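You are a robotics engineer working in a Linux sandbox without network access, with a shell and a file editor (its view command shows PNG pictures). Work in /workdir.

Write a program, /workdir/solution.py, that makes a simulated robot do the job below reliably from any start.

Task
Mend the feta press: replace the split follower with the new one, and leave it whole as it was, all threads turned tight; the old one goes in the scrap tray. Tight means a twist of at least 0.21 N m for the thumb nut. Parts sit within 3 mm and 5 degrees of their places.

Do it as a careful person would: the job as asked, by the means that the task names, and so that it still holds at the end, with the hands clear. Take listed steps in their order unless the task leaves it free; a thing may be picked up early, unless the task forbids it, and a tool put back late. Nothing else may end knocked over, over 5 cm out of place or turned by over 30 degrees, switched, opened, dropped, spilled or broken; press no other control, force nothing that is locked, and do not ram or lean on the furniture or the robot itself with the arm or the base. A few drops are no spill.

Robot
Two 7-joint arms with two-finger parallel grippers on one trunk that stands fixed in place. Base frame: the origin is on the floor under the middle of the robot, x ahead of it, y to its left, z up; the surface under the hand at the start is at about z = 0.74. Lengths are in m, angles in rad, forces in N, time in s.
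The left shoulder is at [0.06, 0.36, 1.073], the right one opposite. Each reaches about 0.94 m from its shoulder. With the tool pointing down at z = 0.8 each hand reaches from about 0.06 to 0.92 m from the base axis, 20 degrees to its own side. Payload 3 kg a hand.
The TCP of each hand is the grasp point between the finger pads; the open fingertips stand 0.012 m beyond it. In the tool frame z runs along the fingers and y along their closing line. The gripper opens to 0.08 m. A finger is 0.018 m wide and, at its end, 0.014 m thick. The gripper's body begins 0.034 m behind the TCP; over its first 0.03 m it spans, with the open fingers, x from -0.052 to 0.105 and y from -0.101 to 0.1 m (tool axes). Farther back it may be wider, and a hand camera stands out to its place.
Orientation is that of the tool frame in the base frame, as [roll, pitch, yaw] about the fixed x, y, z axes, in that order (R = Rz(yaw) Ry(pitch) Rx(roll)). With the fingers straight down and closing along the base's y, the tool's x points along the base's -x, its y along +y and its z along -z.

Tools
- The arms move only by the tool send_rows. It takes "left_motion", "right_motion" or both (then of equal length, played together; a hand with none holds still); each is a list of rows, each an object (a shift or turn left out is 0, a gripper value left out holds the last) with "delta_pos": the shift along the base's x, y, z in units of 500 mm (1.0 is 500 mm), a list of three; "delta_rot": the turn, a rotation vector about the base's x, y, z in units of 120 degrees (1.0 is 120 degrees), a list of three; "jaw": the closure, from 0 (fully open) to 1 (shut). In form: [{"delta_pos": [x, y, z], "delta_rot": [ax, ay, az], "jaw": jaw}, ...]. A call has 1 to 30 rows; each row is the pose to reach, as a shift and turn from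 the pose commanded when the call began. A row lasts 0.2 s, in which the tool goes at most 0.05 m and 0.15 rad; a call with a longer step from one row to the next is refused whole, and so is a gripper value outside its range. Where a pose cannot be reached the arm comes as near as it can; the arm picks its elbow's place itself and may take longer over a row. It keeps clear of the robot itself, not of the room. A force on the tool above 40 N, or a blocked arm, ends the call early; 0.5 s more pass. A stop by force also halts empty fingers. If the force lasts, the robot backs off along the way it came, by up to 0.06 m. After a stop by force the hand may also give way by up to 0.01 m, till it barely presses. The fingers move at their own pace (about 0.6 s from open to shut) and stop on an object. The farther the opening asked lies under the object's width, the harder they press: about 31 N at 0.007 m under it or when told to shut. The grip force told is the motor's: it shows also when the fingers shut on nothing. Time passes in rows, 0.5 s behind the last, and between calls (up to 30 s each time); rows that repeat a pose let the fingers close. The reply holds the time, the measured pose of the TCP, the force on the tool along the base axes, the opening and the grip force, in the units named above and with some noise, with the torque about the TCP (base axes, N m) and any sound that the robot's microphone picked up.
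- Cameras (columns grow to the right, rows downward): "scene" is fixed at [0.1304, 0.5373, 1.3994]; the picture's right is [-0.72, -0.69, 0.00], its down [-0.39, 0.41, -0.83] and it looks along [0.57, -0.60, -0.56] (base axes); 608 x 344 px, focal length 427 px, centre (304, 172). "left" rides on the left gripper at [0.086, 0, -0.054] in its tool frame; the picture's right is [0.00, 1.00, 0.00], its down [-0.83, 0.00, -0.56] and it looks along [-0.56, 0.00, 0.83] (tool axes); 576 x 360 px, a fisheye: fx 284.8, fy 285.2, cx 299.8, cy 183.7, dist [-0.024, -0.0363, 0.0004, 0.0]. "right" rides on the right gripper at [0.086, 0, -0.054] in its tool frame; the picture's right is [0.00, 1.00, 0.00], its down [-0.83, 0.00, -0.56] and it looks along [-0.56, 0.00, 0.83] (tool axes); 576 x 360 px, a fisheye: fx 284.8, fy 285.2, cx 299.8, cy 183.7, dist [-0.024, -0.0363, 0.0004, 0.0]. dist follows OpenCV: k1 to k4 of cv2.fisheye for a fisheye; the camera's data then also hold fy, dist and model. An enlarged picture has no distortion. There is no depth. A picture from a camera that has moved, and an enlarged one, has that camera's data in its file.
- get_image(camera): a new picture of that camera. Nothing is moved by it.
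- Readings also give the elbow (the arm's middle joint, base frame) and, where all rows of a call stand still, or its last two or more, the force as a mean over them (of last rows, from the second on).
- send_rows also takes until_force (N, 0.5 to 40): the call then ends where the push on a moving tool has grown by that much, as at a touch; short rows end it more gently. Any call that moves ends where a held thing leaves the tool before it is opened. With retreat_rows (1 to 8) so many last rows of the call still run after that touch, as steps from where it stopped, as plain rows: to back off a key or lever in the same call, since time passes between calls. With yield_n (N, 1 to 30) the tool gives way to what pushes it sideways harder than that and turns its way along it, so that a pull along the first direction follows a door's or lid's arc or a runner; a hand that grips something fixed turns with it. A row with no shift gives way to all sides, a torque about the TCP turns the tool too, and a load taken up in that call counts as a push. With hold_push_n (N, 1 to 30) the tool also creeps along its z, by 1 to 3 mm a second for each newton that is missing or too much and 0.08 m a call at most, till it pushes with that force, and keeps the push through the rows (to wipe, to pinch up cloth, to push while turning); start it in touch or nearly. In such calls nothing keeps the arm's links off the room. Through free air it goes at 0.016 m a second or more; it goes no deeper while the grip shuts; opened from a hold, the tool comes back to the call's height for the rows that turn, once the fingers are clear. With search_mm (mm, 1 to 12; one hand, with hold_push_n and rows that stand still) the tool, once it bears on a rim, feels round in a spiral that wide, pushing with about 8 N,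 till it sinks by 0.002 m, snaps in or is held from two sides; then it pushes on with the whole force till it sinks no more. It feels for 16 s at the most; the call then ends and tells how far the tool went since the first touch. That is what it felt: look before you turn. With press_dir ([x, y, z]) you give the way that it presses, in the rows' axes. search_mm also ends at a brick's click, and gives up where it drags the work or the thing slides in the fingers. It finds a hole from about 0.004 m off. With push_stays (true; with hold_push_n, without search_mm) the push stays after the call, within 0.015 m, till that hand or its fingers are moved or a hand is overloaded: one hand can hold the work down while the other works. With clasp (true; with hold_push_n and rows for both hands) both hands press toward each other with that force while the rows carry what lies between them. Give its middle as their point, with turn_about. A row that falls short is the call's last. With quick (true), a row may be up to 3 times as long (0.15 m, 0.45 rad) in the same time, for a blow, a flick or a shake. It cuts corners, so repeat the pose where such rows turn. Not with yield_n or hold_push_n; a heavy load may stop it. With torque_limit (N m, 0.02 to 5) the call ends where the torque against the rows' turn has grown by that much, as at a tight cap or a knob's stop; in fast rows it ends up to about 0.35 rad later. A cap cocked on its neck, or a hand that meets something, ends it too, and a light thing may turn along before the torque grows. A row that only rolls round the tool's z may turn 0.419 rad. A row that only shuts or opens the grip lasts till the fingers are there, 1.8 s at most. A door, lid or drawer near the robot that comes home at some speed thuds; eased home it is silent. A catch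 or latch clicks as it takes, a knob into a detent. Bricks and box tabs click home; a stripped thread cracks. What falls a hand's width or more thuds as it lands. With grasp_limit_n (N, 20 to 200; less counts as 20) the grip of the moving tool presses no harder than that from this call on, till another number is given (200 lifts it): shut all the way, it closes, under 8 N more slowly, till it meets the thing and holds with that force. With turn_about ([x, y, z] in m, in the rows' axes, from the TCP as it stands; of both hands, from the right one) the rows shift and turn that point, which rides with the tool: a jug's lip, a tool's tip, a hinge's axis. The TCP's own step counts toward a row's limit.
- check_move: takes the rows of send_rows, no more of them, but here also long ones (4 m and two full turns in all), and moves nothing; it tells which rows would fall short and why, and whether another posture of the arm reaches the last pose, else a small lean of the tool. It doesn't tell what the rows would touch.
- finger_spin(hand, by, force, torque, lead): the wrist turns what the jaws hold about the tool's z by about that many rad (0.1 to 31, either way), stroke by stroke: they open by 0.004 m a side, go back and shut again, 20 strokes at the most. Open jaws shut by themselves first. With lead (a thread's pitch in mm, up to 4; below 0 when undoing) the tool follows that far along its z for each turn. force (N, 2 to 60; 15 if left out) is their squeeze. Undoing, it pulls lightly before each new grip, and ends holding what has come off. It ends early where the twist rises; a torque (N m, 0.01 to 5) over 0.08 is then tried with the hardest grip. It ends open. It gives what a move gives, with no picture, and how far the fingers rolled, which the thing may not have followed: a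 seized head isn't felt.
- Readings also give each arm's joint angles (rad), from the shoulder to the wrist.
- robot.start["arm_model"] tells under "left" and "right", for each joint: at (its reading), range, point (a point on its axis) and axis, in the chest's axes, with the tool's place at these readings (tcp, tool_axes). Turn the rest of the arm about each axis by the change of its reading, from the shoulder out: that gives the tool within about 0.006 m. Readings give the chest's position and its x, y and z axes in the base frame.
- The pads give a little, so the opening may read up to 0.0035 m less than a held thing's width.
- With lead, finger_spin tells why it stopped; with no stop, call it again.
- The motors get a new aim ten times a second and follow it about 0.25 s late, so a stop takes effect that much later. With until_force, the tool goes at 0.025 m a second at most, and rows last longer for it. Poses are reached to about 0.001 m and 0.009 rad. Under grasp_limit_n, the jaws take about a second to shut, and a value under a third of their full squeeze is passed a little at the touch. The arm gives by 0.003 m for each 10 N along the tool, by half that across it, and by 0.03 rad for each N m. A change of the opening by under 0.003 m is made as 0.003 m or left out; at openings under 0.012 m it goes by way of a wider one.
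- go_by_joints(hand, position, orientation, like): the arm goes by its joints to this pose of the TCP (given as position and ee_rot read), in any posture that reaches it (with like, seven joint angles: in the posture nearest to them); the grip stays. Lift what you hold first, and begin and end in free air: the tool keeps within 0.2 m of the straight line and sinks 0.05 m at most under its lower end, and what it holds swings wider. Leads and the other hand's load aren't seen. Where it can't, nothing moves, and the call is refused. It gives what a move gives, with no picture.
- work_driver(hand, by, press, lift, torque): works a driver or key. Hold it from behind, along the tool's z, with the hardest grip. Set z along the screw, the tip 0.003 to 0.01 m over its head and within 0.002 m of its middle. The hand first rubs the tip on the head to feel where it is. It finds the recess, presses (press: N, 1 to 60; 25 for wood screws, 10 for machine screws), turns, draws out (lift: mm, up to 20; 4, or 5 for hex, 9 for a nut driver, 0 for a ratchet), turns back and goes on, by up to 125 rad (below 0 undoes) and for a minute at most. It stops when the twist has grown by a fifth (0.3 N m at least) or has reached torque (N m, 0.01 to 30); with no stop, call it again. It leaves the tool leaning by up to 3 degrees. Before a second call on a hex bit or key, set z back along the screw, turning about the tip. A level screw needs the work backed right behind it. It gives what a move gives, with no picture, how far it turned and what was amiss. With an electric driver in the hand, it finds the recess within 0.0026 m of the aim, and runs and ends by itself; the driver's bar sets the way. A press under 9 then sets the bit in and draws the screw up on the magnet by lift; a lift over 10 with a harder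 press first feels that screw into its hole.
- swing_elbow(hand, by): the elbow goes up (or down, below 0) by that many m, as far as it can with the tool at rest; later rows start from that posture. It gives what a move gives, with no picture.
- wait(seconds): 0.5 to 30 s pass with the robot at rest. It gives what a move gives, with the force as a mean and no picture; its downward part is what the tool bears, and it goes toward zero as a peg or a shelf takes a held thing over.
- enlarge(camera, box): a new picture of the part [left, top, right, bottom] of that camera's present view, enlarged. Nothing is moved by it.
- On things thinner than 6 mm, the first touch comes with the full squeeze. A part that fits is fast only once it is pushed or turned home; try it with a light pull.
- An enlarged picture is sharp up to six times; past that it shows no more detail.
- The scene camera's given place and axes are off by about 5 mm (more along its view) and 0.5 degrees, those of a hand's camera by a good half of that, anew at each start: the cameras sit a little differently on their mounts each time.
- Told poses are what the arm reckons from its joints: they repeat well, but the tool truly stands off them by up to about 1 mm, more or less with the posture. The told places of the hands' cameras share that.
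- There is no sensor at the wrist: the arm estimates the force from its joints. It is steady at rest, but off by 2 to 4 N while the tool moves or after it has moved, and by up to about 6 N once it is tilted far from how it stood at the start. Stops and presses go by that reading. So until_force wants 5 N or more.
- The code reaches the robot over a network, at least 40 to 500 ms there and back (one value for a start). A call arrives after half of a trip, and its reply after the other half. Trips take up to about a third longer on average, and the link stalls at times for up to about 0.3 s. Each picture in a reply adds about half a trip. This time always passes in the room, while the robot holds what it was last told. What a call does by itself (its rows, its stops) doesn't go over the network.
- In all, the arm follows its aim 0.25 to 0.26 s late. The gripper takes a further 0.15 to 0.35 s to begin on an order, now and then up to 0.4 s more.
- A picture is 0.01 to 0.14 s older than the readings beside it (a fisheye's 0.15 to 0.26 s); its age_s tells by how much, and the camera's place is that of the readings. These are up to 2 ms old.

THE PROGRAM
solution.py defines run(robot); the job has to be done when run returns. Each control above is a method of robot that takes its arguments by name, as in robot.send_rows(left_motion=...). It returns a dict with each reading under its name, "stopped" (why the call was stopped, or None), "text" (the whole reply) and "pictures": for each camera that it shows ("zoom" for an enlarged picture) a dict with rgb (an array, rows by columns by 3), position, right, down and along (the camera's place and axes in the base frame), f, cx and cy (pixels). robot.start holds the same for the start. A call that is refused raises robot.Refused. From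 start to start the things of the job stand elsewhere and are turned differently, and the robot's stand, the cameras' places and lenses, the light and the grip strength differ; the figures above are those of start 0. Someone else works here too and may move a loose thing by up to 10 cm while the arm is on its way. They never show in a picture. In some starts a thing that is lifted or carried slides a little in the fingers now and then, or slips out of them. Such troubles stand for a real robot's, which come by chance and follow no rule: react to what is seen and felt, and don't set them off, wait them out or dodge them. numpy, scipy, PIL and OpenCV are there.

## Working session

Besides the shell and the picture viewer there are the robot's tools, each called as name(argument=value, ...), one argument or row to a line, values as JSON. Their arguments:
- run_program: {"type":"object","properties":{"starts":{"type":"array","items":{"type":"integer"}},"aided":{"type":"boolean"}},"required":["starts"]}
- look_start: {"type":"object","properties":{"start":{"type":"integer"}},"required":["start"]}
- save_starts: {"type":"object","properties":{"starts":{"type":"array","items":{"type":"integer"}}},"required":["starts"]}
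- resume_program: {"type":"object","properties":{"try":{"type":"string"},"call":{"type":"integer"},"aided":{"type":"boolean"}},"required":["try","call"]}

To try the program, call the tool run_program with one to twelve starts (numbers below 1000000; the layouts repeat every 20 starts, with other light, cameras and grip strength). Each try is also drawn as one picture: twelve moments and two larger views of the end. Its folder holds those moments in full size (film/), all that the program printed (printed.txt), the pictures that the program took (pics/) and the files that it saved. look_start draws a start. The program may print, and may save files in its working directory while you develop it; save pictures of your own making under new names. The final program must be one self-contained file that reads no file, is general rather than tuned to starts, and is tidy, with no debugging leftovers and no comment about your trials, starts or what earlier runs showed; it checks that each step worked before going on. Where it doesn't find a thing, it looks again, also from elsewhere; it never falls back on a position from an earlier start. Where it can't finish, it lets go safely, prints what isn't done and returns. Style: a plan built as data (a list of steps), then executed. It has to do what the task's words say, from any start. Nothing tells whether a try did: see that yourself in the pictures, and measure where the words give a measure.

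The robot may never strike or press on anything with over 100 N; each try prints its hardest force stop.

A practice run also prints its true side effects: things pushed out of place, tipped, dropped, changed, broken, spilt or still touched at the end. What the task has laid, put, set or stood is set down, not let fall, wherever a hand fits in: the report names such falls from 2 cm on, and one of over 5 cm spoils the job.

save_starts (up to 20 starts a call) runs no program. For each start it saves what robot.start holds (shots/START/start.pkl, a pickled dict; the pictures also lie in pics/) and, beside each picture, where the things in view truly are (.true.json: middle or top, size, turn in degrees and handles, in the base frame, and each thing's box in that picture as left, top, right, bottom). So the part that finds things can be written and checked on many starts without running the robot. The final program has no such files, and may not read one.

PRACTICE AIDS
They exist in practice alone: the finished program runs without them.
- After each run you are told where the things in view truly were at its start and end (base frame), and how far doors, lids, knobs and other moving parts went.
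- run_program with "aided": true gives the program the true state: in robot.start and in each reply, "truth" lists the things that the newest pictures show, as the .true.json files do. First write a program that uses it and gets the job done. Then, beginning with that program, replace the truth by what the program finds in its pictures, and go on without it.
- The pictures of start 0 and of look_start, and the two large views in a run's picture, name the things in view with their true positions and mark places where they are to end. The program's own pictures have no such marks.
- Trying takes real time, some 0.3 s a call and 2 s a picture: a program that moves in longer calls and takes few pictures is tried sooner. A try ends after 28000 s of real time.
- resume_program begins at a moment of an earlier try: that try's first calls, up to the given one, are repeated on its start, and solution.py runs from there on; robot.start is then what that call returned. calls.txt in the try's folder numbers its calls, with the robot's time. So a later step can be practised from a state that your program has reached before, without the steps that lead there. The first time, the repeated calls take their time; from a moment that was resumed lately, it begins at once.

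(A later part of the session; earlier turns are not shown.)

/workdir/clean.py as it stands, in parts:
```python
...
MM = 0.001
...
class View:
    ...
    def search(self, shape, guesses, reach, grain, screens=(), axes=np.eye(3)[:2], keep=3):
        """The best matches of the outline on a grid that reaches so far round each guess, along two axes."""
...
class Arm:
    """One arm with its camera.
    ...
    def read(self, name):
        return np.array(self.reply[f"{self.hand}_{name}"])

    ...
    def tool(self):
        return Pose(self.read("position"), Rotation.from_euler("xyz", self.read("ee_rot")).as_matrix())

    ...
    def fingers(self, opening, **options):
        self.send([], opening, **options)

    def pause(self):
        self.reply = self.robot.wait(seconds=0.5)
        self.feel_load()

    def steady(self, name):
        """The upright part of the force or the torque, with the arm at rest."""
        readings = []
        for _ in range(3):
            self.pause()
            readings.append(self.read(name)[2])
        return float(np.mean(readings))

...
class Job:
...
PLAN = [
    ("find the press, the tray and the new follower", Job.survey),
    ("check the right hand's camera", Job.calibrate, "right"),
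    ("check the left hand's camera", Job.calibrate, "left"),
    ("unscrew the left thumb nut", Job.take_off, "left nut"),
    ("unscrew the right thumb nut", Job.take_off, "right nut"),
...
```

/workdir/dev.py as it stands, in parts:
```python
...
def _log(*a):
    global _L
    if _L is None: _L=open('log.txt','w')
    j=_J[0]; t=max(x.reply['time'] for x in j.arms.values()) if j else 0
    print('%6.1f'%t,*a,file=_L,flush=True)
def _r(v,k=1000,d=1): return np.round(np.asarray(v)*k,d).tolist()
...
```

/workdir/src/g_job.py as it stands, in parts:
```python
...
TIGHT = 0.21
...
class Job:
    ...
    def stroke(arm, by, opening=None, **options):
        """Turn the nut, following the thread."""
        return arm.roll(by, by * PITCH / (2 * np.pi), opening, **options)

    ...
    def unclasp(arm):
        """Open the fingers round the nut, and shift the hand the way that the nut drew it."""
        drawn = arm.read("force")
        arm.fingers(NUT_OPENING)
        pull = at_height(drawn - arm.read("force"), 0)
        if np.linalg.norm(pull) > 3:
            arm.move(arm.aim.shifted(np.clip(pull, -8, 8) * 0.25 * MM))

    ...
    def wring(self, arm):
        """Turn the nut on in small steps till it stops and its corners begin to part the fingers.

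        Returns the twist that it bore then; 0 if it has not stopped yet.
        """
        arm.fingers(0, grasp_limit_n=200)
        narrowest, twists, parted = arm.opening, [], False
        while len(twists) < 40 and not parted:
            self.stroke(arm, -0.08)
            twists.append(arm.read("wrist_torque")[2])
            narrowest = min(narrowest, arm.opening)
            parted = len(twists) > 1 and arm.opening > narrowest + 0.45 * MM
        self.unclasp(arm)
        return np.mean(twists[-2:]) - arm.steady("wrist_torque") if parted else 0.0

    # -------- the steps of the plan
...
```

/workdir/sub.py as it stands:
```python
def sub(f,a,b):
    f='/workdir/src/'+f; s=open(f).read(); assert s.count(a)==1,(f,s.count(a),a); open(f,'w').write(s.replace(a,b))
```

```bash
cd /workdir && cat > t16.py <<'E'
import re,glob
for f in sorted(glob.glob('runs/014*/log.txt')):
    L=open(f).read().split('\n'); ser=[]; on=False; print(f)
    for l in L:
        if 'STEP tighten' in l: on=True; ser=[]
        if 'STEP withdraw' in l: on=False
        if not on: continue
        m=re.search(r' n1  .*Tz (\S+) w(\S+)',l)
        if m: ser.append((float(m[1]),float(m[2])))
        if 'WRING' in l:
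            r=l.split('WRING')[1].split()[0]
            if float(r)>0: print('  ',r,len(ser),' '.join('%d'%round(t*100) for t,w in ser[-22:]),'| w',ser[0][1],ser[-1][1])
            else: print('   free: mean %.2f max3 %.2f'%(sum(t for t,w in ser)/len(ser),max(sum(t for t,w in ser[i:i+3])/3 for i in range(len(ser)-2))))
            ser=[]
E
python3 t16.py
```

```text
runs/014_start22/log.txt
   free: mean -0.04 max3 0.08
   free: mean -0.03 max3 0.08
   free: mean -0.04 max3 0.05
   0.48 21 9 8 2 19 8 -8 -23 9 8 17 21 31 14 34 29 40 39 55 64 52 39 | w 31.4 30.1
   0.47 2 58 26 | w 30.8 31.2
   0.53 6 18 57 30 32 33 49 | w 29.3 30.1
   0.43 5 -17 -34 48 38 28 | w 30.4 30.1
runs/014_start24/log.txt
   free: mean -0.07 max3 0.01
   free: mean -0.04 max3 0.06
   0.59 26 -2 -12 12 5 5 13 19 -3 18 19 -1 -2 16 20 14 13 30 37 43 63 60 55 | w 29.5 29.8
   0.61 7 16 -13 -4 50 32 66 54 | w 31.0 30.4
   0.57 9 20 9 -3 -15 -23 -21 53 49 57 | w 31.3 30.1
   0.57 10 30 18 1 -10 -12 -29 49 59 52 48 | w 31.3 30.1
runs/014_start25/log.txt
   free: mean -0.12 max3 -0.05
   free: mean -0.13 max3 -0.08
   free: mean -0.12 max3 -0.06
   0.47 28 -6 -9 -1 -15 -14 -7 -8 5 -9 -9 -26 0 5 4 2 22 18 18 24 28 35 28 | w 30.4 30.9
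   0.82 7 4 -9 -31 39 46 66 36 | w 30.9 29.8
   0.54 17 10 12 -26 -27 -27 25 18 21 23 29 37 36 39 55 54 51 38 | w 31.3 30.0
   0.63 7 -10 -16 -32 -38 41 51 45 | w 31.2 30.1
runs/014_start26/log.txt
   free: mean -0.04 max3 0.08
   free: mean 0.04 max3 0.42
   0.71 9 -11 -20 41 65 68 77 76 74 64 | w 30.2 30.2
   0.94 9 41 31 13 13 7 2 60 95 62 | w 31.3 29.9
   0.85 7 18 0 39 81 78 98 88 | w 30.4 30.2
   0.82 5 -6 62 105 99 71 | w 29.7 30.1
runs/014_start27/log.txt
   free: mean 0.07 max3 0.18
   free: mean 0.12 max3 0.20
   free: mean 0.05 max3 0.19
   0.45 17 8 8 14 12 14 15 28 28 19 30 25 38 42 48 58 50 51 | w 30.6 31.5
   0.73 6 50 60 85 84 97 53 | w 29.3 30.1
   0.81 11 8 14 41 38 75 71 72 48 66 75 54 | w 29.9 30.1
   0.53 8 20 26 8 -19 -16 60 67 72 | w 31.5 30.1
runs/014_start32/log.txt
   free: mean -0.03 max3 0.07
   free: mean -0.05 max3 0.07
   free: mean -0.06 max3 0.03
   free: mean -0.04 max3 0.10
   0.59 21 -7 -5 -15 -3 -6 0 10 1 7 6 11 20 35 32 32 28 57 51 61 66 42 | w 30.5 30.5
   0.36 2 29 20 | w 31.4 31.6
   0.58 15 -13 -1 18 30 35 31 38 47 28 27 41 36 39 40 44 | w 30.0 30.2
   0.68 5 71 64 64 71 51 | w 29.4 30.2
runs/014_start33/log.txt
   free: mean 0.01 max3 0.09
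   free: mean 0.02 max3 0.15
   free: mean 0.07 max3 0.15
   0.61 22 7 11 -3 5 2 1 2 -1 26 4 17 9 4 25 34 40 55 72 39 73 79 60 | w 30.6 31.2
   0.46 2 60 39 | w 31.2 31.5
   0.75 19 7 2 37 50 37 38 28 44 62 45 40 54 69 38 41 54 90 64 79 | w 30.3 29.7
   0.54 11 44 12 11 0 32 86 83 85 91 69 65 | w 31.5 30.3
runs/014_start35/log.txt
   free: mean 0.01 max3 0.12
   free: mean 0.07 max3 0.16
   free: mean 0.04 max3 0.14
   free: mean 0.04 max3 0.14
   0.69 12 14 27 26 27 41 47 59 71 76 76 84 62 | w 29.3 30.0
   0.55 2 64 49 | w 30.2 30.7
   0.64 9 23 22 17 23 33 34 62 87 73 | w 29.3 30.0
   0.41 2 35 36 | w 31.0 31.2
runs/014_start38/log.txt
   free: mean -0.23 max3 -0.12
   0.42 31 -14 -14 -11 -7 0 -2 -4 2 0 0 -2 2 11 10 -4 -7 3 13 18 21 25 9 | w 30.8 31.5
   0.52 10 -18 -24 -22 31 35 37 31 25 21 32 | w 30.8 29.9
   0.29 2 41 29 | w 30.8 31.3
   0.56 6 5 -6 -19 12 62 75 | w 31.1 30.1
   0.47 2 60 49 | w 29.7 30.4
runs/014_start40/log.txt
   free: mean 0.11 max3 0.20
   free: mean 0.14 max3 0.21
   free: mean 0.14 max3 0.30
   0.39 8 34 35 36 51 61 56 62 56 | w 30.6 31.5
   0.53 7 30 12 71 73 77 81 60 | w 30.4 30.4
   0.42 11 26 31 35 38 59 38 68 50 49 38 44 | w 29.3 30.4
   0.56 8 10 2 -11 -17 -5 47 54 48 | w 31.5 30.1
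runs/014_start41/log.txt
runs/014_start43/log.txt
   free: mean -0.00 max3 0.10
   free: mean -0.06 max3 0.10
   0.59 28 -3 -7 -14 -4 -5 -3 2 15 12 11 18 22 25 24 39 38 36 44 56 71 64 66 | w 29.2 30.0
   0.69 7 7 12 -4 -22 -28 64 67 | w 31.4 30.0
   0.34 13 22 11 -18 11 47 60 57 69 56 73 100 49 65 | w 31.1 30.0
   0.75 9 52 32 29 24 -3 -6 4 80 61 | w 31.1 30.0
```

```bash
cd /workdir && cat > /tmp/p.py <<'E'
from sub import sub
sub('g_job.py','''        """Turn the nut on in small steps till it stops and its corners begin to part the fingers.

        Returns the twist that it bore then; 0 if it has not stopped yet.
        """
        arm.fingers(0, grasp_limit_n=200)
        narrowest, twists, parted = arm.opening, [], False
        while len(twists) < 40 and not parted:
            self.stroke(arm, -0.08)
            twists.append(arm.read("wrist_torque")[2])
            narrowest = min(narrowest, arm.opening)
            parted = len(twists) > 1 and arm.opening > narrowest + 0.45 * MM
        self.unclasp(arm)
        return np.mean(twists[-2:]) - arm.steady("wrist_torque") if parted else 0.0
''','''        """Turn the nut on in small steps, till it bears twice the tight twist or its corners part the fingers.

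        Much more twist would turn the loose press along. Returns the twist that the nut bore at the end.
        """
        slack = arm.steady("wrist_torque")
        arm.fingers(0, grasp_limit_n=200)
        narrowest, twists = arm.opening, [0.0]
        for count in range(40):
            self.stroke(arm, -0.08 if twists[-1] < 1.5 * TIGHT else -0.04)
            twists.append(arm.read("wrist_torque")[2] - slack)
            narrowest = min(narrowest, arm.opening)
            if count and (np.mean(twists[-2:]) > 2 * TIGHT or arm.opening > narrowest + 0.45 * MM):
                break
        self.unclasp(arm)
        return np.mean(twists[-2:]) + (slack - arm.steady("wrist_torque")) / 2
''')
E
PYTHONPATH=. python3 /tmp/p.py && sh build.sh; grep -n "wring" dev.py
```

```text
1515 solution.py
78:_wr=Job.wring
82:    if r: print('wring %.2f'%r)
84:Job.wring=_w
```

```bash
cd /workdir && cp chaos.py chaos_fixed.py && cat > chaos.py <<'E'


# ================= staged random drops (aided runs only), to practise the recovery
_RNG=[None]; _DUE=[None]; _SEEN=set(); _STEP=[None]
_ODDS={'crossbar':.6,'new follower':.6,'split follower':.5}
_pk0=Job.pick
def _pick(s,arm,thing):
    key=(_STEP[0],thing.name); _DUE[0]=None
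    if _RNG[0] is not None and key not in _SEEN and _STEP[0] and thing.name in _STEP[0]:
        _SEEN.add(key)
        if _RNG[0].random()<_ODDS.get(thing.name,.22): _DUE[0]=_RNG[0].uniform(.02,.36)
    _pk0(s,arm,thing)
Job.pick=_pick
_send1=Arm.send
def _s2(s,steps,opening=None,**kw):
    if s.held and _DUE[0] is not None and steps:
        last=np.zeros(3)
        for i,(p,_) in enumerate(steps):
            d=np.linalg.norm(p-last)
            if d>=_DUE[0]:
                k=_DUE[0]/d; _DUE[0]=None; thing=s.held
                if kw.get('until_force'): break
                _send1(s,steps[:i]+[(last+k*(p-last),steps[i][1])],opening,**kw)
                _log('DROP',thing.name,_r(s.tool.p)); print('DROP',thing.name,_r(s.tool.p,d=0))
                s.held=None; _send1(s,[],s.opening+0.008); s.pause(); s.held=thing
                _send1(s,[],0.0)
                return _send1(s,[(q-(last+k*(p-last)),r-steps[i][1]) for q,r in steps[i:]])
            _DUE[0]-=d; last=p
    return _send1(s,steps,opening,**kw)
Arm.send=_s2
_co=carry_out
def carry_out(robot,job,action,arguments):
    _STEP[0]=(action.__name__,*arguments); return _co(robot,job,action,arguments)
_run=run
def run(robot):
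    if robot.start.get('truth'):
        _RNG[0]=np.random.default_rng(int(robot.start['pictures']['scene']['rgb'].sum()))
        PLAN[13:17]=[(n,Job.put_on,n) for n in ('right nut','left nut')]
    _run(robot)
E
cat clean.py dev.py chaos.py > solution.py && python3 -c "import solution"
```

```text
(no output)
```

run_program(
  starts=[100,101,102,103,104,105,106,107,108,109],
  aided=true,
)

```text
start 100: the program ran to its end; ended at 932 s after 596 calls; force stops 0; side effects: none; picture: runs/016_start100/film.png
truly, at the start (base frame, m): press base middle [0.636, -0.04, 0.828], turned -100.0 degrees; cheese hoop middle [0.636, -0.04, 0.799], turned -100.0 degrees; new follower middle [0.684, -0.253, 0.794], turned 167.0 degrees; crossbar middle [0.636, -0.04, 0.867], turned -100.0 degrees; nylon spacer middle [0.649, 0.034, 0.885], turned -100.0 degrees; nylon spacer middle [0.624, -0.114, 0.885], turned -100.0 degrees; thumb nut middle [0.649, 0.034, 0.903], turned -100.0 degrees; thumb nut middle [0.624, -0.114, 0.903], turned -100.0 degrees; split follower middle [0.636, -0.04, 0.814], turned -100.0 degrees; feta scrap top [0.687, 0.25, 0.753], turned -90.0 degrees
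truly, at the end (base frame, m): press base middle [0.632, -0.042, 0.828], turned -103.0 degrees; cheese hoop middle [0.631, -0.043, 0.799], turned -103.0 degrees; new follower middle [0.63, -0.044, 0.814], turned -158.0 degrees; crossbar middle [0.632, -0.042, 0.867], turned -103.0 degrees; nylon spacer middle [0.649, 0.03, 0.885], turned -82.0 degrees; nylon spacer middle [0.616, -0.115, 0.885], turned -101.0 degrees; thumb nut middle [0.649, 0.031, 0.91], turned 68.0 degrees; thumb nut middle [0.615, -0.115, 0.91], turned 113.0 degrees; split follower middle [0.689, 0.248, 0.798], turned -137.0 degrees; feta scrap top [0.688, 0.25, 0.753], turned -90.0 degrees; red t-shirt middle [0.718, -0.566, 0.772], its own corners (two of the hem, then the upper outer ends) [[0.639, -0.57, 0.741], [0.711, -0.562, 0.741], [0.767, -0.664, 0.741], [0.663, -0.489, 0.741]], the middle of its top edge [0.802, -0.588, 0.745], 20% lying open
DROP left spacer [522.0, 95.0, 959.0]
Trouble: the left spacer has slipped from the left hand
DROP crossbar [457.0, -38.0, 900.0]
Trouble: the crossbar has slipped from the right hand
DROP new follower [684.0, -253.0, 929.0]
Trouble: the new follower has slipped from the right hand
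DROP left nut [461.0, 204.0, 796.0]
Trouble: the left nut has slipped from the left hand
The press has its new follower and is tight again; the split one is in the scrap tray.

start 101: the program ran to its end; ended at 760 s after 518 calls; force stops 0; side effects: none; picture: runs/016_start101/film.png
truly, at the start (base frame, m): press base middle [0.55, 0.136, 0.828], turned -89.0 degrees; cheese hoop middle [0.55, 0.136, 0.799], turned -89.0 degrees; new follower middle [0.574, -0.155, 0.794], turned -120.0 degrees; crossbar middle [0.55, 0.136, 0.867], turned -89.0 degrees; nylon spacer middle [0.549, 0.211, 0.885], turned -89.0 degrees; nylon spacer middle [0.551, 0.061, 0.885], turned -89.0 degrees; thumb nut middle [0.549, 0.211, 0.903], turned -89.0 degrees; thumb nut middle [0.551, 0.061, 0.903], turned -89.0 degrees; split follower middle [0.55, 0.136, 0.814], turned -89.0 degrees; feta scrap top [0.632, 0.324, 0.753], turned -90.0 degrees; scrap tray middle [0.632, 0.324, 0.761], turned -90.0 degrees; press leaflet middle [0.865, 0.063, 0.873], turned -90.0 degrees; press board middle [0.59, 0.069, 0.744], turned -90.0 degrees; red t-shirt middle [0.668, -0.416, 0.772], its own corners (two of the hem, then the upper outer ends) [[0.589, -0.42, 0.741], [0.661, -0.412, 0.741], [0.717, -0.514, 0.741], [0.613, -0.339, 0.741]], the middle of its top edge [0.752, -0.438, 0.745], 20% lying open
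truly, at the end (base frame, m): press base middle [0.551, 0.136, 0.828], turned -89.0 degrees; cheese hoop middle [0.551, 0.136, 0.799], turned -89.0 degrees; new follower middle [0.55, 0.136, 0.814], turned -165.0 degrees; crossbar middle [0.551, 0.136, 0.867], turned -89.0 degrees; nylon spacer middle [0.548, 0.211, 0.885], turned -84.0 degrees; nylon spacer middle [0.552, 0.061, 0.885], turned -57.0 degrees; thumb nut middle [0.549, 0.211, 0.91], turned 78.0 degrees; thumb nut middle [0.552, 0.061, 0.91], turned 77.0 degrees; split follower middle [0.631, 0.322, 0.798], turned -44.0 degrees; feta scrap top [0.632, 0.324, 0.753], turned -90.0 degrees; red t-shirt middle [0.668, -0.416, 0.772], its own corners (two of the hem, then the upper outer ends) [[0.589, -0.42, 0.741], [0.661, -0.412, 0.741], [0.717, -0.514, 0.741], [0.613, -0.339, 0.741]], the middle of its top edge [0.752, -0.438, 0.745], 20% lying open; scrap tray middle [0.632, 0.324, 0.761], turned -90.0 degrees
DROP crossbar [380.0, 140.0, 926.0]
Trouble: the crossbar has slipped from the left hand
DROP new follower [575.0, -156.0, 1006.0]
Trouble: the new follower has slipped from the right hand
The press has its new follower and is tight again; the split one is in the scrap tray.

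start 102: the program ran to its end; ended at 1823 s after 883 calls; force stops 0; side effects: feta split was dropped, not set down; feta bar was dropped, not set down; feta nut was dropped, not set down; feta nut was dropped, not set down; feta follower was dropped, not set down; picture: runs/016_start102/film.png
truly, at the start (base frame, m): press base middle [0.689, 0.029, 0.828], turned -95.0 degrees; cheese hoop middle [0.689, 0.029, 0.799], turned -95.0 degrees; new follower middle [0.678, -0.21, 0.794], turned 14.0 degrees; crossbar middle [0.689, 0.029, 0.867], turned -95.0 degrees; nylon spacer middle [0.695, 0.104, 0.885], turned -95.0 degrees; nylon spacer middle [0.683, -0.046, 0.885], turned -95.0 degrees; thumb nut middle [0.695, 0.104, 0.903], turned -95.0 degrees; thumb nut middle [0.683, -0.046, 0.903], turned -95.0 degrees; split follower middle [0.689, 0.029, 0.814], turned -95.0 degrees; feta scrap top [0.709, 0.235, 0.753], turned -88.0 degrees; scrap tray middle [0.709, 0.235, 0.761], turned -88.0 degrees; press board middle [0.677, -0.021, 0.744], turned -88.0 degrees
truly, at the end (base frame, m): press base middle [0.686, 0.027, 0.828], turned -96.0 degrees; cheese hoop middle [0.684, 0.029, 0.799], turned -96.0 degrees; new follower middle [0.684, 0.028, 0.814], turned 53.0 degrees; crossbar middle [0.509, 0.055, 0.748], turned -86.0 degrees; nylon spacer middle [0.496, 0.191, 0.75], turned -70.0 degrees; nylon spacer middle [0.492, -0.13, 0.75], turned -112.0 degrees; thumb nut middle [0.492, 0.272, 0.748], turned -147.0 degrees; thumb nut middle [0.486, -0.209, 0.748], turned 112.0 degrees; split follower middle [0.705, 0.237, 0.798], turned -56.0 degrees; feta scrap top [0.706, 0.238, 0.753], turned -87.0 degrees; red t-shirt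 middle [0.768, -0.515, 0.772], its own corners (two of the hem, then the upper outer ends) [[0.689, -0.52, 0.741], [0.761, -0.511, 0.741], [0.818, -0.614, 0.741], [0.713, -0.439, 0.741]], the middle of its top edge [0.852, -0.538, 0.745], 20% lying open
DROP left nut [648.0, 144.0, 957.0]
Trouble: the left nut has slipped from the left hand
DROP right nut [484.0, -210.0, 906.0]
Trouble: the right nut has slipped from the right hand
DROP crossbar [503.0, 32.0, 960.0]
Trouble: the crossbar has slipped from the left hand
DROP split follower [740.0, 206.0, 1021.0]
Trouble: the split follower has slipped from the left hand
DROP new follower [678.0, -210.0, 985.0]
Trouble: the new follower has slipped from the right hand
DROP crossbar [529.0, 43.0, 960.0]
Trouble: the crossbar has slipped from the left hand
Trouble: the fingers did not get round the crossbar
Trouble: the fingers did not get round the crossbar
Trouble: the fingers did not get round the crossbar
Trouble: the fingers did not get round the crossbar
Trouble: the fingers did not get round the crossbar
Trouble: the fingers did not get round the crossbar
Trouble: the fingers did not get round the crossbar
Trouble: the fingers did not get round the crossbar
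Not done: put the crossbar back; put the left spacer back; put the right spacer back; right nut; left nut; take the hands away.

start 103: the program ran to its end; ended at 1951 s after 732 calls; force stops 0; side effects: none; picture: runs/016_start103/film.png
truly, at the start (base frame, m): press base middle [0.651, 0.048, 0.828], turned -100.0 degrees; cheese hoop middle [0.651, 0.048, 0.799], turned -100.0 degrees; new follower middle [0.633, -0.145, 0.794], turned 31.0 degrees; crossbar middle [0.651, 0.048, 0.867], turned -100.0 degrees; nylon spacer middle [0.664, 0.122, 0.885], turned -100.0 degrees; nylon spacer middle [0.638, -0.026, 0.885], turned -100.0 degrees; thumb nut middle [0.664, 0.122, 0.903], turned -100.0 degrees; thumb nut middle [0.638, -0.026, 0.903], turned -100.0 degrees; split follower middle [0.651, 0.048, 0.814], turned -100.0 degrees; feta scrap top [0.648, 0.3, 0.753], turned -86.0 degrees; scrap tray middle [0.648, 0.3, 0.761], turned -86.0 degrees; red t-shirt middle [0.718, -0.465, 0.772], its own corners (two of the hem, then the upper outer ends) [[0.639, -0.47, 0.741], [0.711, -0.461, 0.741], [0.768, -0.564, 0.741], [0.663, -0.389, 0.741]], the middle of its top edge [0.802, -0.488, 0.745], 20% lying open; press leaflet middle [0.895, 0.026, 0.873], turned -90.0 degrees; press board middle [0.624, 0.043, 0.744], turned -86.0 degrees
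truly, at the end (base frame, m): press base middle [0.651, 0.048, 0.828], turned -101.0 degrees; cheese hoop middle [0.649, 0.049, 0.799], turned -101.0 degrees; new follower middle [0.776, -0.141, 0.776], turned -21.0 degrees; crossbar middle [0.433, 0.041, 0.748], turned -88.0 degrees; nylon spacer middle [0.432, 0.2, 0.75], turned -84.0 degrees; nylon spacer middle [0.445, -0.12, 0.75], turned -100.0 degrees; thumb nut middle [0.425, 0.28, 0.748], turned 67.0 degrees; thumb nut middle [0.444, -0.199, 0.748], turned -13.0 degrees; split follower middle [0.647, 0.301, 0.798], turned -43.0 degrees; feta scrap top [0.648, 0.3, 0.753], turned -86.0 degrees; scrap tray middle [0.648, 0.3, 0.761], turned -86.0 degrees; red t-shirt middle [0.718, -0.465, 0.772], its own corners (two of the hem, then the upper outer ends) [[0.639, -0.47, 0.741], [0.711, -0.461, 0.741], [0.768, -0.564, 0.741], [0.663, -0.389, 0.741]], the middle of its top edge [0.802, -0.488, 0.745], 20% lying open
DROP new follower [664.0, -25.0, 1021.0]
Trouble: the new follower has slipped from the right hand
Trouble: the new follower was not found
Trouble: the new follower was not found
Trouble: the new follower was not found
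Trouble: the new follower was not found
Trouble: the new follower was not found
Trouble: the new follower was not found
Trouble: the new follower was not found
Trouble: the new follower was not found
Not done: put the new follower in the hoop; put the crossbar back; put the left spacer back; put the right spacer back; right nut; left nut; take the hands away.

start 104: the program ran to its end; ended at 1754 s after 973 calls; force stops 0; side effects: feta split was dropped, not set down; picture: runs/016_start104/film.png
truly, at the start (base frame, m): press base middle [0.623, 0.015, 0.828], turned -74.0 degrees; cheese hoop middle [0.623, 0.015, 0.799], turned -74.0 degrees; new follower middle [0.642, -0.184, 0.794], turned -40.0 degrees; crossbar middle [0.623, 0.015, 0.867], turned -74.0 degrees; nylon spacer middle [0.603, 0.088, 0.885], turned -74.0 degrees; nylon spacer middle [0.643, -0.057, 0.885], turned -74.0 degrees; thumb nut middle [0.603, 0.088, 0.903], turned -74.0 degrees; thumb nut middle [0.643, -0.057, 0.903], turned -74.0 degrees; split follower middle [0.623, 0.015, 0.814], turned -74.0 degrees; feta scrap top [0.68, 0.228, 0.753], turned -90.0 degrees; scrap tray middle [0.68, 0.228, 0.761], turned -90.0 degrees; press board middle [0.638, -0.027, 0.744], turned -90.0 degrees
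truly, at the end (base frame, m): press base middle [0.623, 0.013, 0.828], turned -75.0 degrees; cheese hoop middle [0.623, 0.014, 0.799], turned -75.0 degrees; new follower middle [0.642, -0.184, 0.794], turned -40.0 degrees; crossbar middle [0.45, 0.02, 0.748], turned -92.0 degrees; nylon spacer middle [0.46, 0.178, 0.75], turned -68.0 degrees; nylon spacer middle [0.448, -0.141, 0.75], turned -73.0 degrees; thumb nut middle [0.459, 0.261, 0.748], turned 77.0 degrees; thumb nut middle [0.441, -0.222, 0.748], turned -11.0 degrees; split follower middle [0.789, 0.074, 0.775], turned -162.0 degrees; feta scrap top [0.68, 0.228, 0.753], turned -90.0 degrees; red t-shirt middle [0.718, -0.515, 0.772], its own corners (two of the hem, then the upper outer ends) [[0.639, -0.52, 0.741], [0.711, -0.511, 0.741], [0.768, -0.614, 0.741], [0.663, -0.439, 0.741]], the middle of its top edge [0.802, -0.538, 0.745], 20% lying open
DROP crossbar [450.0, 17.0, 909.0]
Trouble: the crossbar has slipped from the left hand
DROP split follower [677.0, 132.0, 1020.0]
Trouble: the split follower has slipped from the left hand
Trouble: the split follower was not found
Trouble: the split follower was not found
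Trouble: the split follower was not found
Trouble: the split follower was not found
Trouble: the split follower was not found
Trouble: the split follower was not found
Trouble: the split follower was not found
Trouble: the split follower was not found
Not done: put the split follower in the scrap tray; put the new follower in the hoop; put the crossbar back; put the left spacer back; put the right spacer back; right nut; left nut; take the hands away.

start 105: the program ran to its end; ended at 2257 s after 729 calls; force stops 0; side effects: none; picture: runs/016_start105/film.png
truly, at the start (base frame, m): press base middle [0.58, -0.038, 0.828], turned -73.0 degrees; cheese hoop middle [0.58, -0.038, 0.799], turned -73.0 degrees; new follower middle [0.572, -0.277, 0.794], turned 63.0 degrees; crossbar middle [0.58, -0.038, 0.867], turned -73.0 degrees; nylon spacer middle [0.558, 0.034, 0.885], turned -73.0 degrees; nylon spacer middle [0.601, -0.11, 0.885], turned -73.0 degrees; thumb nut middle [0.558, 0.034, 0.903], turned -73.0 degrees; thumb nut middle [0.601, -0.11, 0.903], turned -73.0 degrees; split follower middle [0.58, -0.038, 0.814], turned -73.0 degrees; feta scrap top [0.628, 0.17, 0.753], turned -89.0 degrees; scrap tray middle [0.628, 0.17, 0.761], turned -89.0 degrees
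truly, at the end (base frame, m): press base middle [0.581, -0.039, 0.828], turned -76.0 degrees; cheese hoop middle [0.581, -0.038, 0.799], turned -77.0 degrees; new follower middle [0.572, -0.277, 0.794], turned 63.0 degrees; crossbar middle [0.581, -0.038, 0.915], turned -79.0 degrees; nylon spacer middle [0.404, 0.117, 0.75], turned -69.0 degrees; nylon spacer middle [0.411, -0.203, 0.75], turned -80.0 degrees; thumb nut middle [0.399, 0.2, 0.748], turned -22.0 degrees; thumb nut middle [0.408, -0.283, 0.748], turned 33.0 degrees; split follower middle [0.581, -0.039, 0.814], turned -76.0 degrees; feta scrap top [0.628, 0.17, 0.753], turned -89.0 degrees; red t-shirt middle [0.668, -0.565, 0.772], its own corners (two of the hem, then the upper outer ends) [[0.589, -0.57, 0.741], [0.661, -0.561, 0.741], [0.718, -0.664, 0.741], [0.613, -0.489, 0.741]], the middle of its top edge [0.752, -0.588, 0.745], 20% lying open
DROP left nut [483.0, 117.0, 957.0]
Trouble: the left nut has slipped from the left hand
DROP right spacer [490.0, -164.0, 958.0]
Trouble: the right spacer has slipped from the right hand
DROP left spacer [426.0, 108.0, 959.0]
Trouble: the left spacer has slipped from the left hand
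DROP crossbar [580.0, -37.0, 960.0]
Trouble: the crossbar has slipped from the right hand
Trouble: the crossbar was not found
Trouble: the crossbar was not found
Trouble: the crossbar was not found
Trouble: the crossbar was not found
Trouble: the crossbar was not found
Trouble: the crossbar was not found
Trouble: the crossbar was not found
Trouble: the crossbar was not found
Not done: take off the crossbar; put the split follower in the scrap tray; put the new follower in the hoop; put the crossbar back; put the left spacer back; put the right spacer back; right nut; left nut; take the hands away.

start 106: the program ran to its end; ended at 821 s after 458 calls; force stops 0; side effects: feta split was dropped, not set down; picture: runs/016_start106/film.png
truly, at the start (base frame, m): press base middle [0.607, 0.071, 0.828], turned -92.0 degrees; cheese hoop middle [0.607, 0.071, 0.799], turned -92.0 degrees; new follower middle [0.546, -0.175, 0.794], turned -69.0 degrees; crossbar middle [0.607, 0.071, 0.867], turned -92.0 degrees; nylon spacer middle [0.61, 0.146, 0.885], turned -92.0 degrees; nylon spacer middle [0.604, -0.004, 0.885], turned -92.0 degrees; thumb nut middle [0.61, 0.146, 0.903], turned -92.0 degrees; thumb nut middle [0.604, -0.004, 0.903], turned -92.0 degrees; split follower middle [0.607, 0.071, 0.814], turned -92.0 degrees; feta scrap top [0.631, 0.261, 0.753], turned -89.0 degrees; scrap tray middle [0.631, 0.261, 0.761], turned -89.0 degrees
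truly, at the end (base frame, m): press base middle [0.608, 0.068, 0.828], turned -95.0 degrees; cheese hoop middle [0.608, 0.07, 0.799], turned -92.0 degrees; new follower middle [0.317, 0.251, 0.785], turned -63.0 degrees; crossbar middle [0.413, 0.072, 0.748], turned -91.0 degrees; nylon spacer middle [0.419, 0.231, 0.75], turned -79.0 degrees; nylon spacer middle [0.413, -0.09, 0.75], turned -95.0 degrees; thumb nut middle [0.416, 0.314, 0.748], turned -58.0 degrees; thumb nut middle [0.408, -0.17, 0.748], turned 121.0 degrees; split follower middle [0.602, 0.055, 0.829], turned -111.0 degrees; feta scrap top [0.631, 0.261, 0.753], turned -89.0 degrees; red t-shirt middle [0.668, -0.516, 0.772], its own corners (two of the hem, then the upper outer ends) [[0.589, -0.52, 0.741], [0.661, -0.512, 0.741], [0.717, -0.614, 0.741], [0.613, -0.439, 0.741]], the middle of its top edge [0.752, -0.538, 0.745], 20% lying open; scrap tray middle [0.631, 0.261, 0.761], turned -89.0 degrees
DROP left nut [416.0, 313.0, 929.0]
Trouble: the left nut has slipped from the left hand
DROP crossbar [412.0, 70.0, 955.0]
Trouble: the crossbar has slipped from the left hand
DROP split follower [611.0, 78.0, 1021.0]
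Trouble: the split follower has slipped from the left hand
Trouble: the right hand was stopped: the hand fell short of its aim
Trouble: the right hand was stopped: the hand fell short of its aim
Trouble: the right hand was stopped: the hand fell short of its aim
Trouble: the right hand was stopped: the hand fell short of its aim
Trouble: the right hand was stopped: the hand fell short of its aim
Trouble: the right hand was stopped: the hand fell short of its aim
Trouble: the right hand was stopped: the hand fell short of its aim
Trouble: the right hand was stopped: the hand fell short of its aim
Not done: put the split follower in the scrap tray; put the new follower in the hoop; put the crossbar back; put the left spacer back; put the right spacer back; right nut; left nut; take the hands away.

start 107: the program ran to its end; ended at 859 s after 474 calls; force stops 0; side effects: none; picture: runs/016_start107/film.png
truly, at the start (base frame, m): press base middle [0.604, -0.049, 0.828], turned -70.0 degrees; cheese hoop middle [0.604, -0.049, 0.799], turned -70.0 degrees; new follower middle [0.56, -0.232, 0.794], turned 1.0 degrees; crossbar middle [0.604, -0.049, 0.867], turned -70.0 degrees; nylon spacer middle [0.578, 0.021, 0.885], turned -70.0 degrees; nylon spacer middle [0.629, -0.12, 0.885], turned -70.0 degrees; thumb nut middle [0.578, 0.021, 0.903], turned -70.0 degrees; thumb nut middle [0.629, -0.12, 0.903], turned -70.0 degrees; split follower middle [0.604, -0.049, 0.814], turned -70.0 degrees; feta scrap top [0.635, 0.218, 0.753], turned -89.0 degrees; scrap tray middle [0.635, 0.218, 0.761], turned -89.0 degrees
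truly, at the end (base frame, m): press base middle [0.605, -0.053, 0.828], turned -70.0 degrees; cheese hoop middle [0.606, -0.051, 0.799], turned -70.0 degrees; new follower middle [0.594, -0.166, 0.811], turned -51.0 degrees; crossbar middle [0.404, -0.052, 0.748], turned -91.0 degrees; nylon spacer middle [0.411, 0.11, 0.75], turned -53.0 degrees; nylon spacer middle [0.407, -0.211, 0.75], turned -66.0 degrees; thumb nut middle [0.407, 0.193, 0.748], turned 112.0 degrees; thumb nut middle [0.402, -0.291, 0.748], turned -12.0 degrees; split follower middle [0.324, -0.257, 0.785], turned -43.0 degrees; feta scrap top [0.635, 0.218, 0.753], turned -89.0 degrees; red t-shirt middle [0.668, -0.515, 0.772], its own corners (two of the hem, then the upper outer ends) [[0.589, -0.52, 0.741], [0.661, -0.511, 0.741], [0.718, -0.614, 0.741], [0.613, -0.439, 0.741]], the middle of its top edge [0.752, -0.538, 0.745], 20% lying open; scrap tray middle [0.635, 0.218, 0.761], turned -89.0 degrees
DROP left spacer [412.0, 110.0, 955.0]
Trouble: the left spacer has slipped from the left hand
DROP crossbar [606.0, -50.0, 942.0]
Trouble: the crossbar has slipped from the right hand
DROP new follower [614.0, -138.0, 1021.0]
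Trouble: the new follower has slipped from the right hand
Trouble: the left hand was stopped: the hand fell short of its aim
Trouble: the left hand was stopped: the hand fell short of its aim
Trouble: the left hand was stopped: the hand fell short of its aim
Trouble: the left hand was stopped: the hand fell short of its aim
Trouble: the left hand was stopped: the hand fell short of its aim
Trouble: the left hand was stopped: the hand fell short of its aim
Trouble: the left hand was stopped: the hand fell short of its aim
Trouble: the left hand was stopped: the hand fell short of its aim
Not done: put the new follower in the hoop; put the crossbar back; put the left spacer back; put the right spacer back; right nut; left nut; take the hands away.

start 108: the program ran to its end; ended at 2001 s after 729 calls; force stops 4, the hardest at 40 N; side effects: feta follower was dropped, not set down; feta bar was dropped, not set down; picture: runs/016_start108/film.png
truly, at the start (base frame, m): press base middle [0.604, -0.053, 0.828], turned -86.0 degrees; cheese hoop middle [0.604, -0.053, 0.799], turned -86.0 degrees; new follower middle [0.577, -0.258, 0.794], turned -172.0 degrees; crossbar middle [0.604, -0.053, 0.867], turned -86.0 degrees; nylon spacer middle [0.598, 0.022, 0.885], turned -86.0 degrees; nylon spacer middle [0.61, -0.128, 0.885], turned -86.0 degrees; thumb nut middle [0.598, 0.022, 0.903], turned -86.0 degrees; thumb nut middle [0.61, -0.128, 0.903], turned -86.0 degrees; split follower middle [0.604, -0.053, 0.814], turned -86.0 degrees; feta scrap top [0.617, 0.236, 0.753], turned -87.0 degrees; scrap tray middle [0.617, 0.236, 0.761], turned -87.0 degrees; press board middle [0.589, -0.021, 0.744], turned -87.0 degrees
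truly, at the end (base frame, m): press base middle [0.602, -0.057, 0.828], turned -87.0 degrees; cheese hoop middle [0.602, -0.055, 0.799], turned -87.0 degrees; new follower middle [0.603, -0.053, 0.814], turned 142.0 degrees; crossbar middle [0.251, -0.053, 0.748], turned -93.0 degrees; nylon spacer middle [0.4, 0.089, 0.75], turned -66.0 degrees; nylon spacer middle [0.427, -0.231, 0.75], turned -80.0 degrees; thumb nut middle [0.389, 0.17, 0.748], turned 78.0 degrees; thumb nut middle [0.43, -0.308, 0.748], turned -15.0 degrees; split follower middle [0.616, 0.236, 0.798], turned -138.0 degrees; feta scrap top [0.617, 0.236, 0.753], turned -87.0 degrees; red t-shirt middle [0.668, -0.566, 0.772], its own corners (two of the hem, then the upper outer ends) [[0.589, -0.57, 0.741], [0.661, -0.562, 0.741], [0.717, -0.664, 0.741], [0.613, -0.489, 0.741]], the middle of its top edge [0.752, -0.588, 0.745], 20% lying open; scrap tray middle [0.617, 0.236, 0.761], turned -87.0 degrees
DROP right spacer [430.0, -230.0, 886.0]
Trouble: the right spacer has slipped from the right hand
DROP crossbar [409.0, -70.0, 933.0]
Trouble: the crossbar has slipped from the right hand
DROP split follower [604.0, -54.0, 914.0]
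Trouble: the split follower has slipped from the left hand
DROP new follower [579.0, -257.0, 973.0]
Trouble: the new follower has slipped from the right hand
DROP crossbar [452.0, -35.0, 960.0]
Trouble: the crossbar has slipped from the right hand
Trouble: the right hand was stopped: the hand fell short of its aim
Trouble: the right hand was stopped: stopped in row 14 (right hand): the force on the tool passed its limit at 40 N (the readings are from after the stop) (hand on the other arm); the commanded pose is now the measured one
Trouble: the right hand was stopped: stopped in row 14 (right hand): the force on the tool passed its limit at 40 N (the readings are from after the stop) (hand on the other arm); the commanded pose is now the measured one
Trouble: the right hand was stopped: the hand fell short of its aim
Trouble: the right hand was stopped: stopped in row 14 (right hand): the force on the tool passed its limit at 40 N (the readings are from after the stop) (hand on the other arm); the commanded pose is now the measured one
Trouble: the right hand was stopped: the hand fell short of its aim
Trouble: the right hand was stopped: the hand fell short of its aim
Trouble: the right hand was stopped: the hand fell short of its aim
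Not done: put the crossbar back; put the left spacer back; put the right spacer back; right nut; left nut; take the hands away.

start 109: the program ran to its end; ended at 879 s after 487 calls; force stops 0; side effects: none; picture: runs/016_start109/film.png
truly, at the start (base frame, m): press base middle [0.62, -0.021, 0.828], turned -85.0 degrees; cheese hoop middle [0.62, -0.021, 0.799], turned -85.0 degrees; new follower middle [0.625, -0.217, 0.794], turned 161.0 degrees; crossbar middle [0.62, -0.021, 0.867], turned -85.0 degrees; nylon spacer middle [0.614, 0.054, 0.885], turned -85.0 degrees; nylon spacer middle [0.627, -0.095, 0.885], turned -85.0 degrees; thumb nut middle [0.614, 0.054, 0.903], turned -85.0 degrees; thumb nut middle [0.627, -0.095, 0.903], turned -85.0 degrees; split follower middle [0.62, -0.021, 0.814], turned -85.0 degrees; feta scrap top [0.683, 0.239, 0.753], turned -91.0 degrees; scrap tray middle [0.683, 0.239, 0.761], turned -91.0 degrees; press board middle [0.638, -0.015, 0.744], turned -91.0 degrees
truly, at the end (base frame, m): press base middle [0.613, -0.023, 0.828], turned -89.0 degrees; cheese hoop middle [0.612, -0.023, 0.799], turned -92.0 degrees; new follower middle [0.766, -0.323, 0.776], turned -62.0 degrees; crossbar middle [0.432, -0.016, 0.748], turned -92.0 degrees; nylon spacer middle [0.462, 0.144, 0.75], turned -83.0 degrees; nylon spacer middle [0.447, -0.176, 0.75], turned -87.0 degrees; thumb nut middle [0.46, 0.23, 0.748], turned -58.0 degrees; thumb nut middle [0.437, -0.255, 0.748], turned 23.0 degrees; split follower middle [0.351, -0.255, 0.785], turned -48.0 degrees; feta scrap top [0.683, 0.239, 0.753], turned -91.0 degrees; red t-shirt middle [0.718, -0.566, 0.772], its own corners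 (two of the hem, then the upper outer ends) [[0.639, -0.57, 0.741], [0.711, -0.562, 0.741], [0.767, -0.664, 0.741], [0.663, -0.489, 0.741]], the middle of its top edge [0.802, -0.588, 0.745], 20% lying open
DROP crossbar [551.0, -20.0, 960.0]
Trouble: the crossbar has slipped from the right hand
DROP new follower [632.0, -97.0, 1021.0]
Trouble: the new follower has slipped from the right hand
Trouble: the left hand was stopped: the hand fell short of its aim
Trouble: the left hand was stopped: the hand fell short of its aim
Trouble: the left hand was stopped: the hand fell short of its aim
Trouble: the left hand was stopped: the hand fell short of its aim
Trouble: the left hand was stopped: the hand fell short of its aim
Trouble: the left hand was stopped: the hand fell short of its aim
Trouble: the left hand was stopped: the hand fell short of its aim
Trouble: the left hand was stopped: the hand fell short of its aim
Not done: put the new follower in the hoop; put the crossbar back; put the left spacer back; put the right spacer back; right nut; left nut; take the hands away.
```

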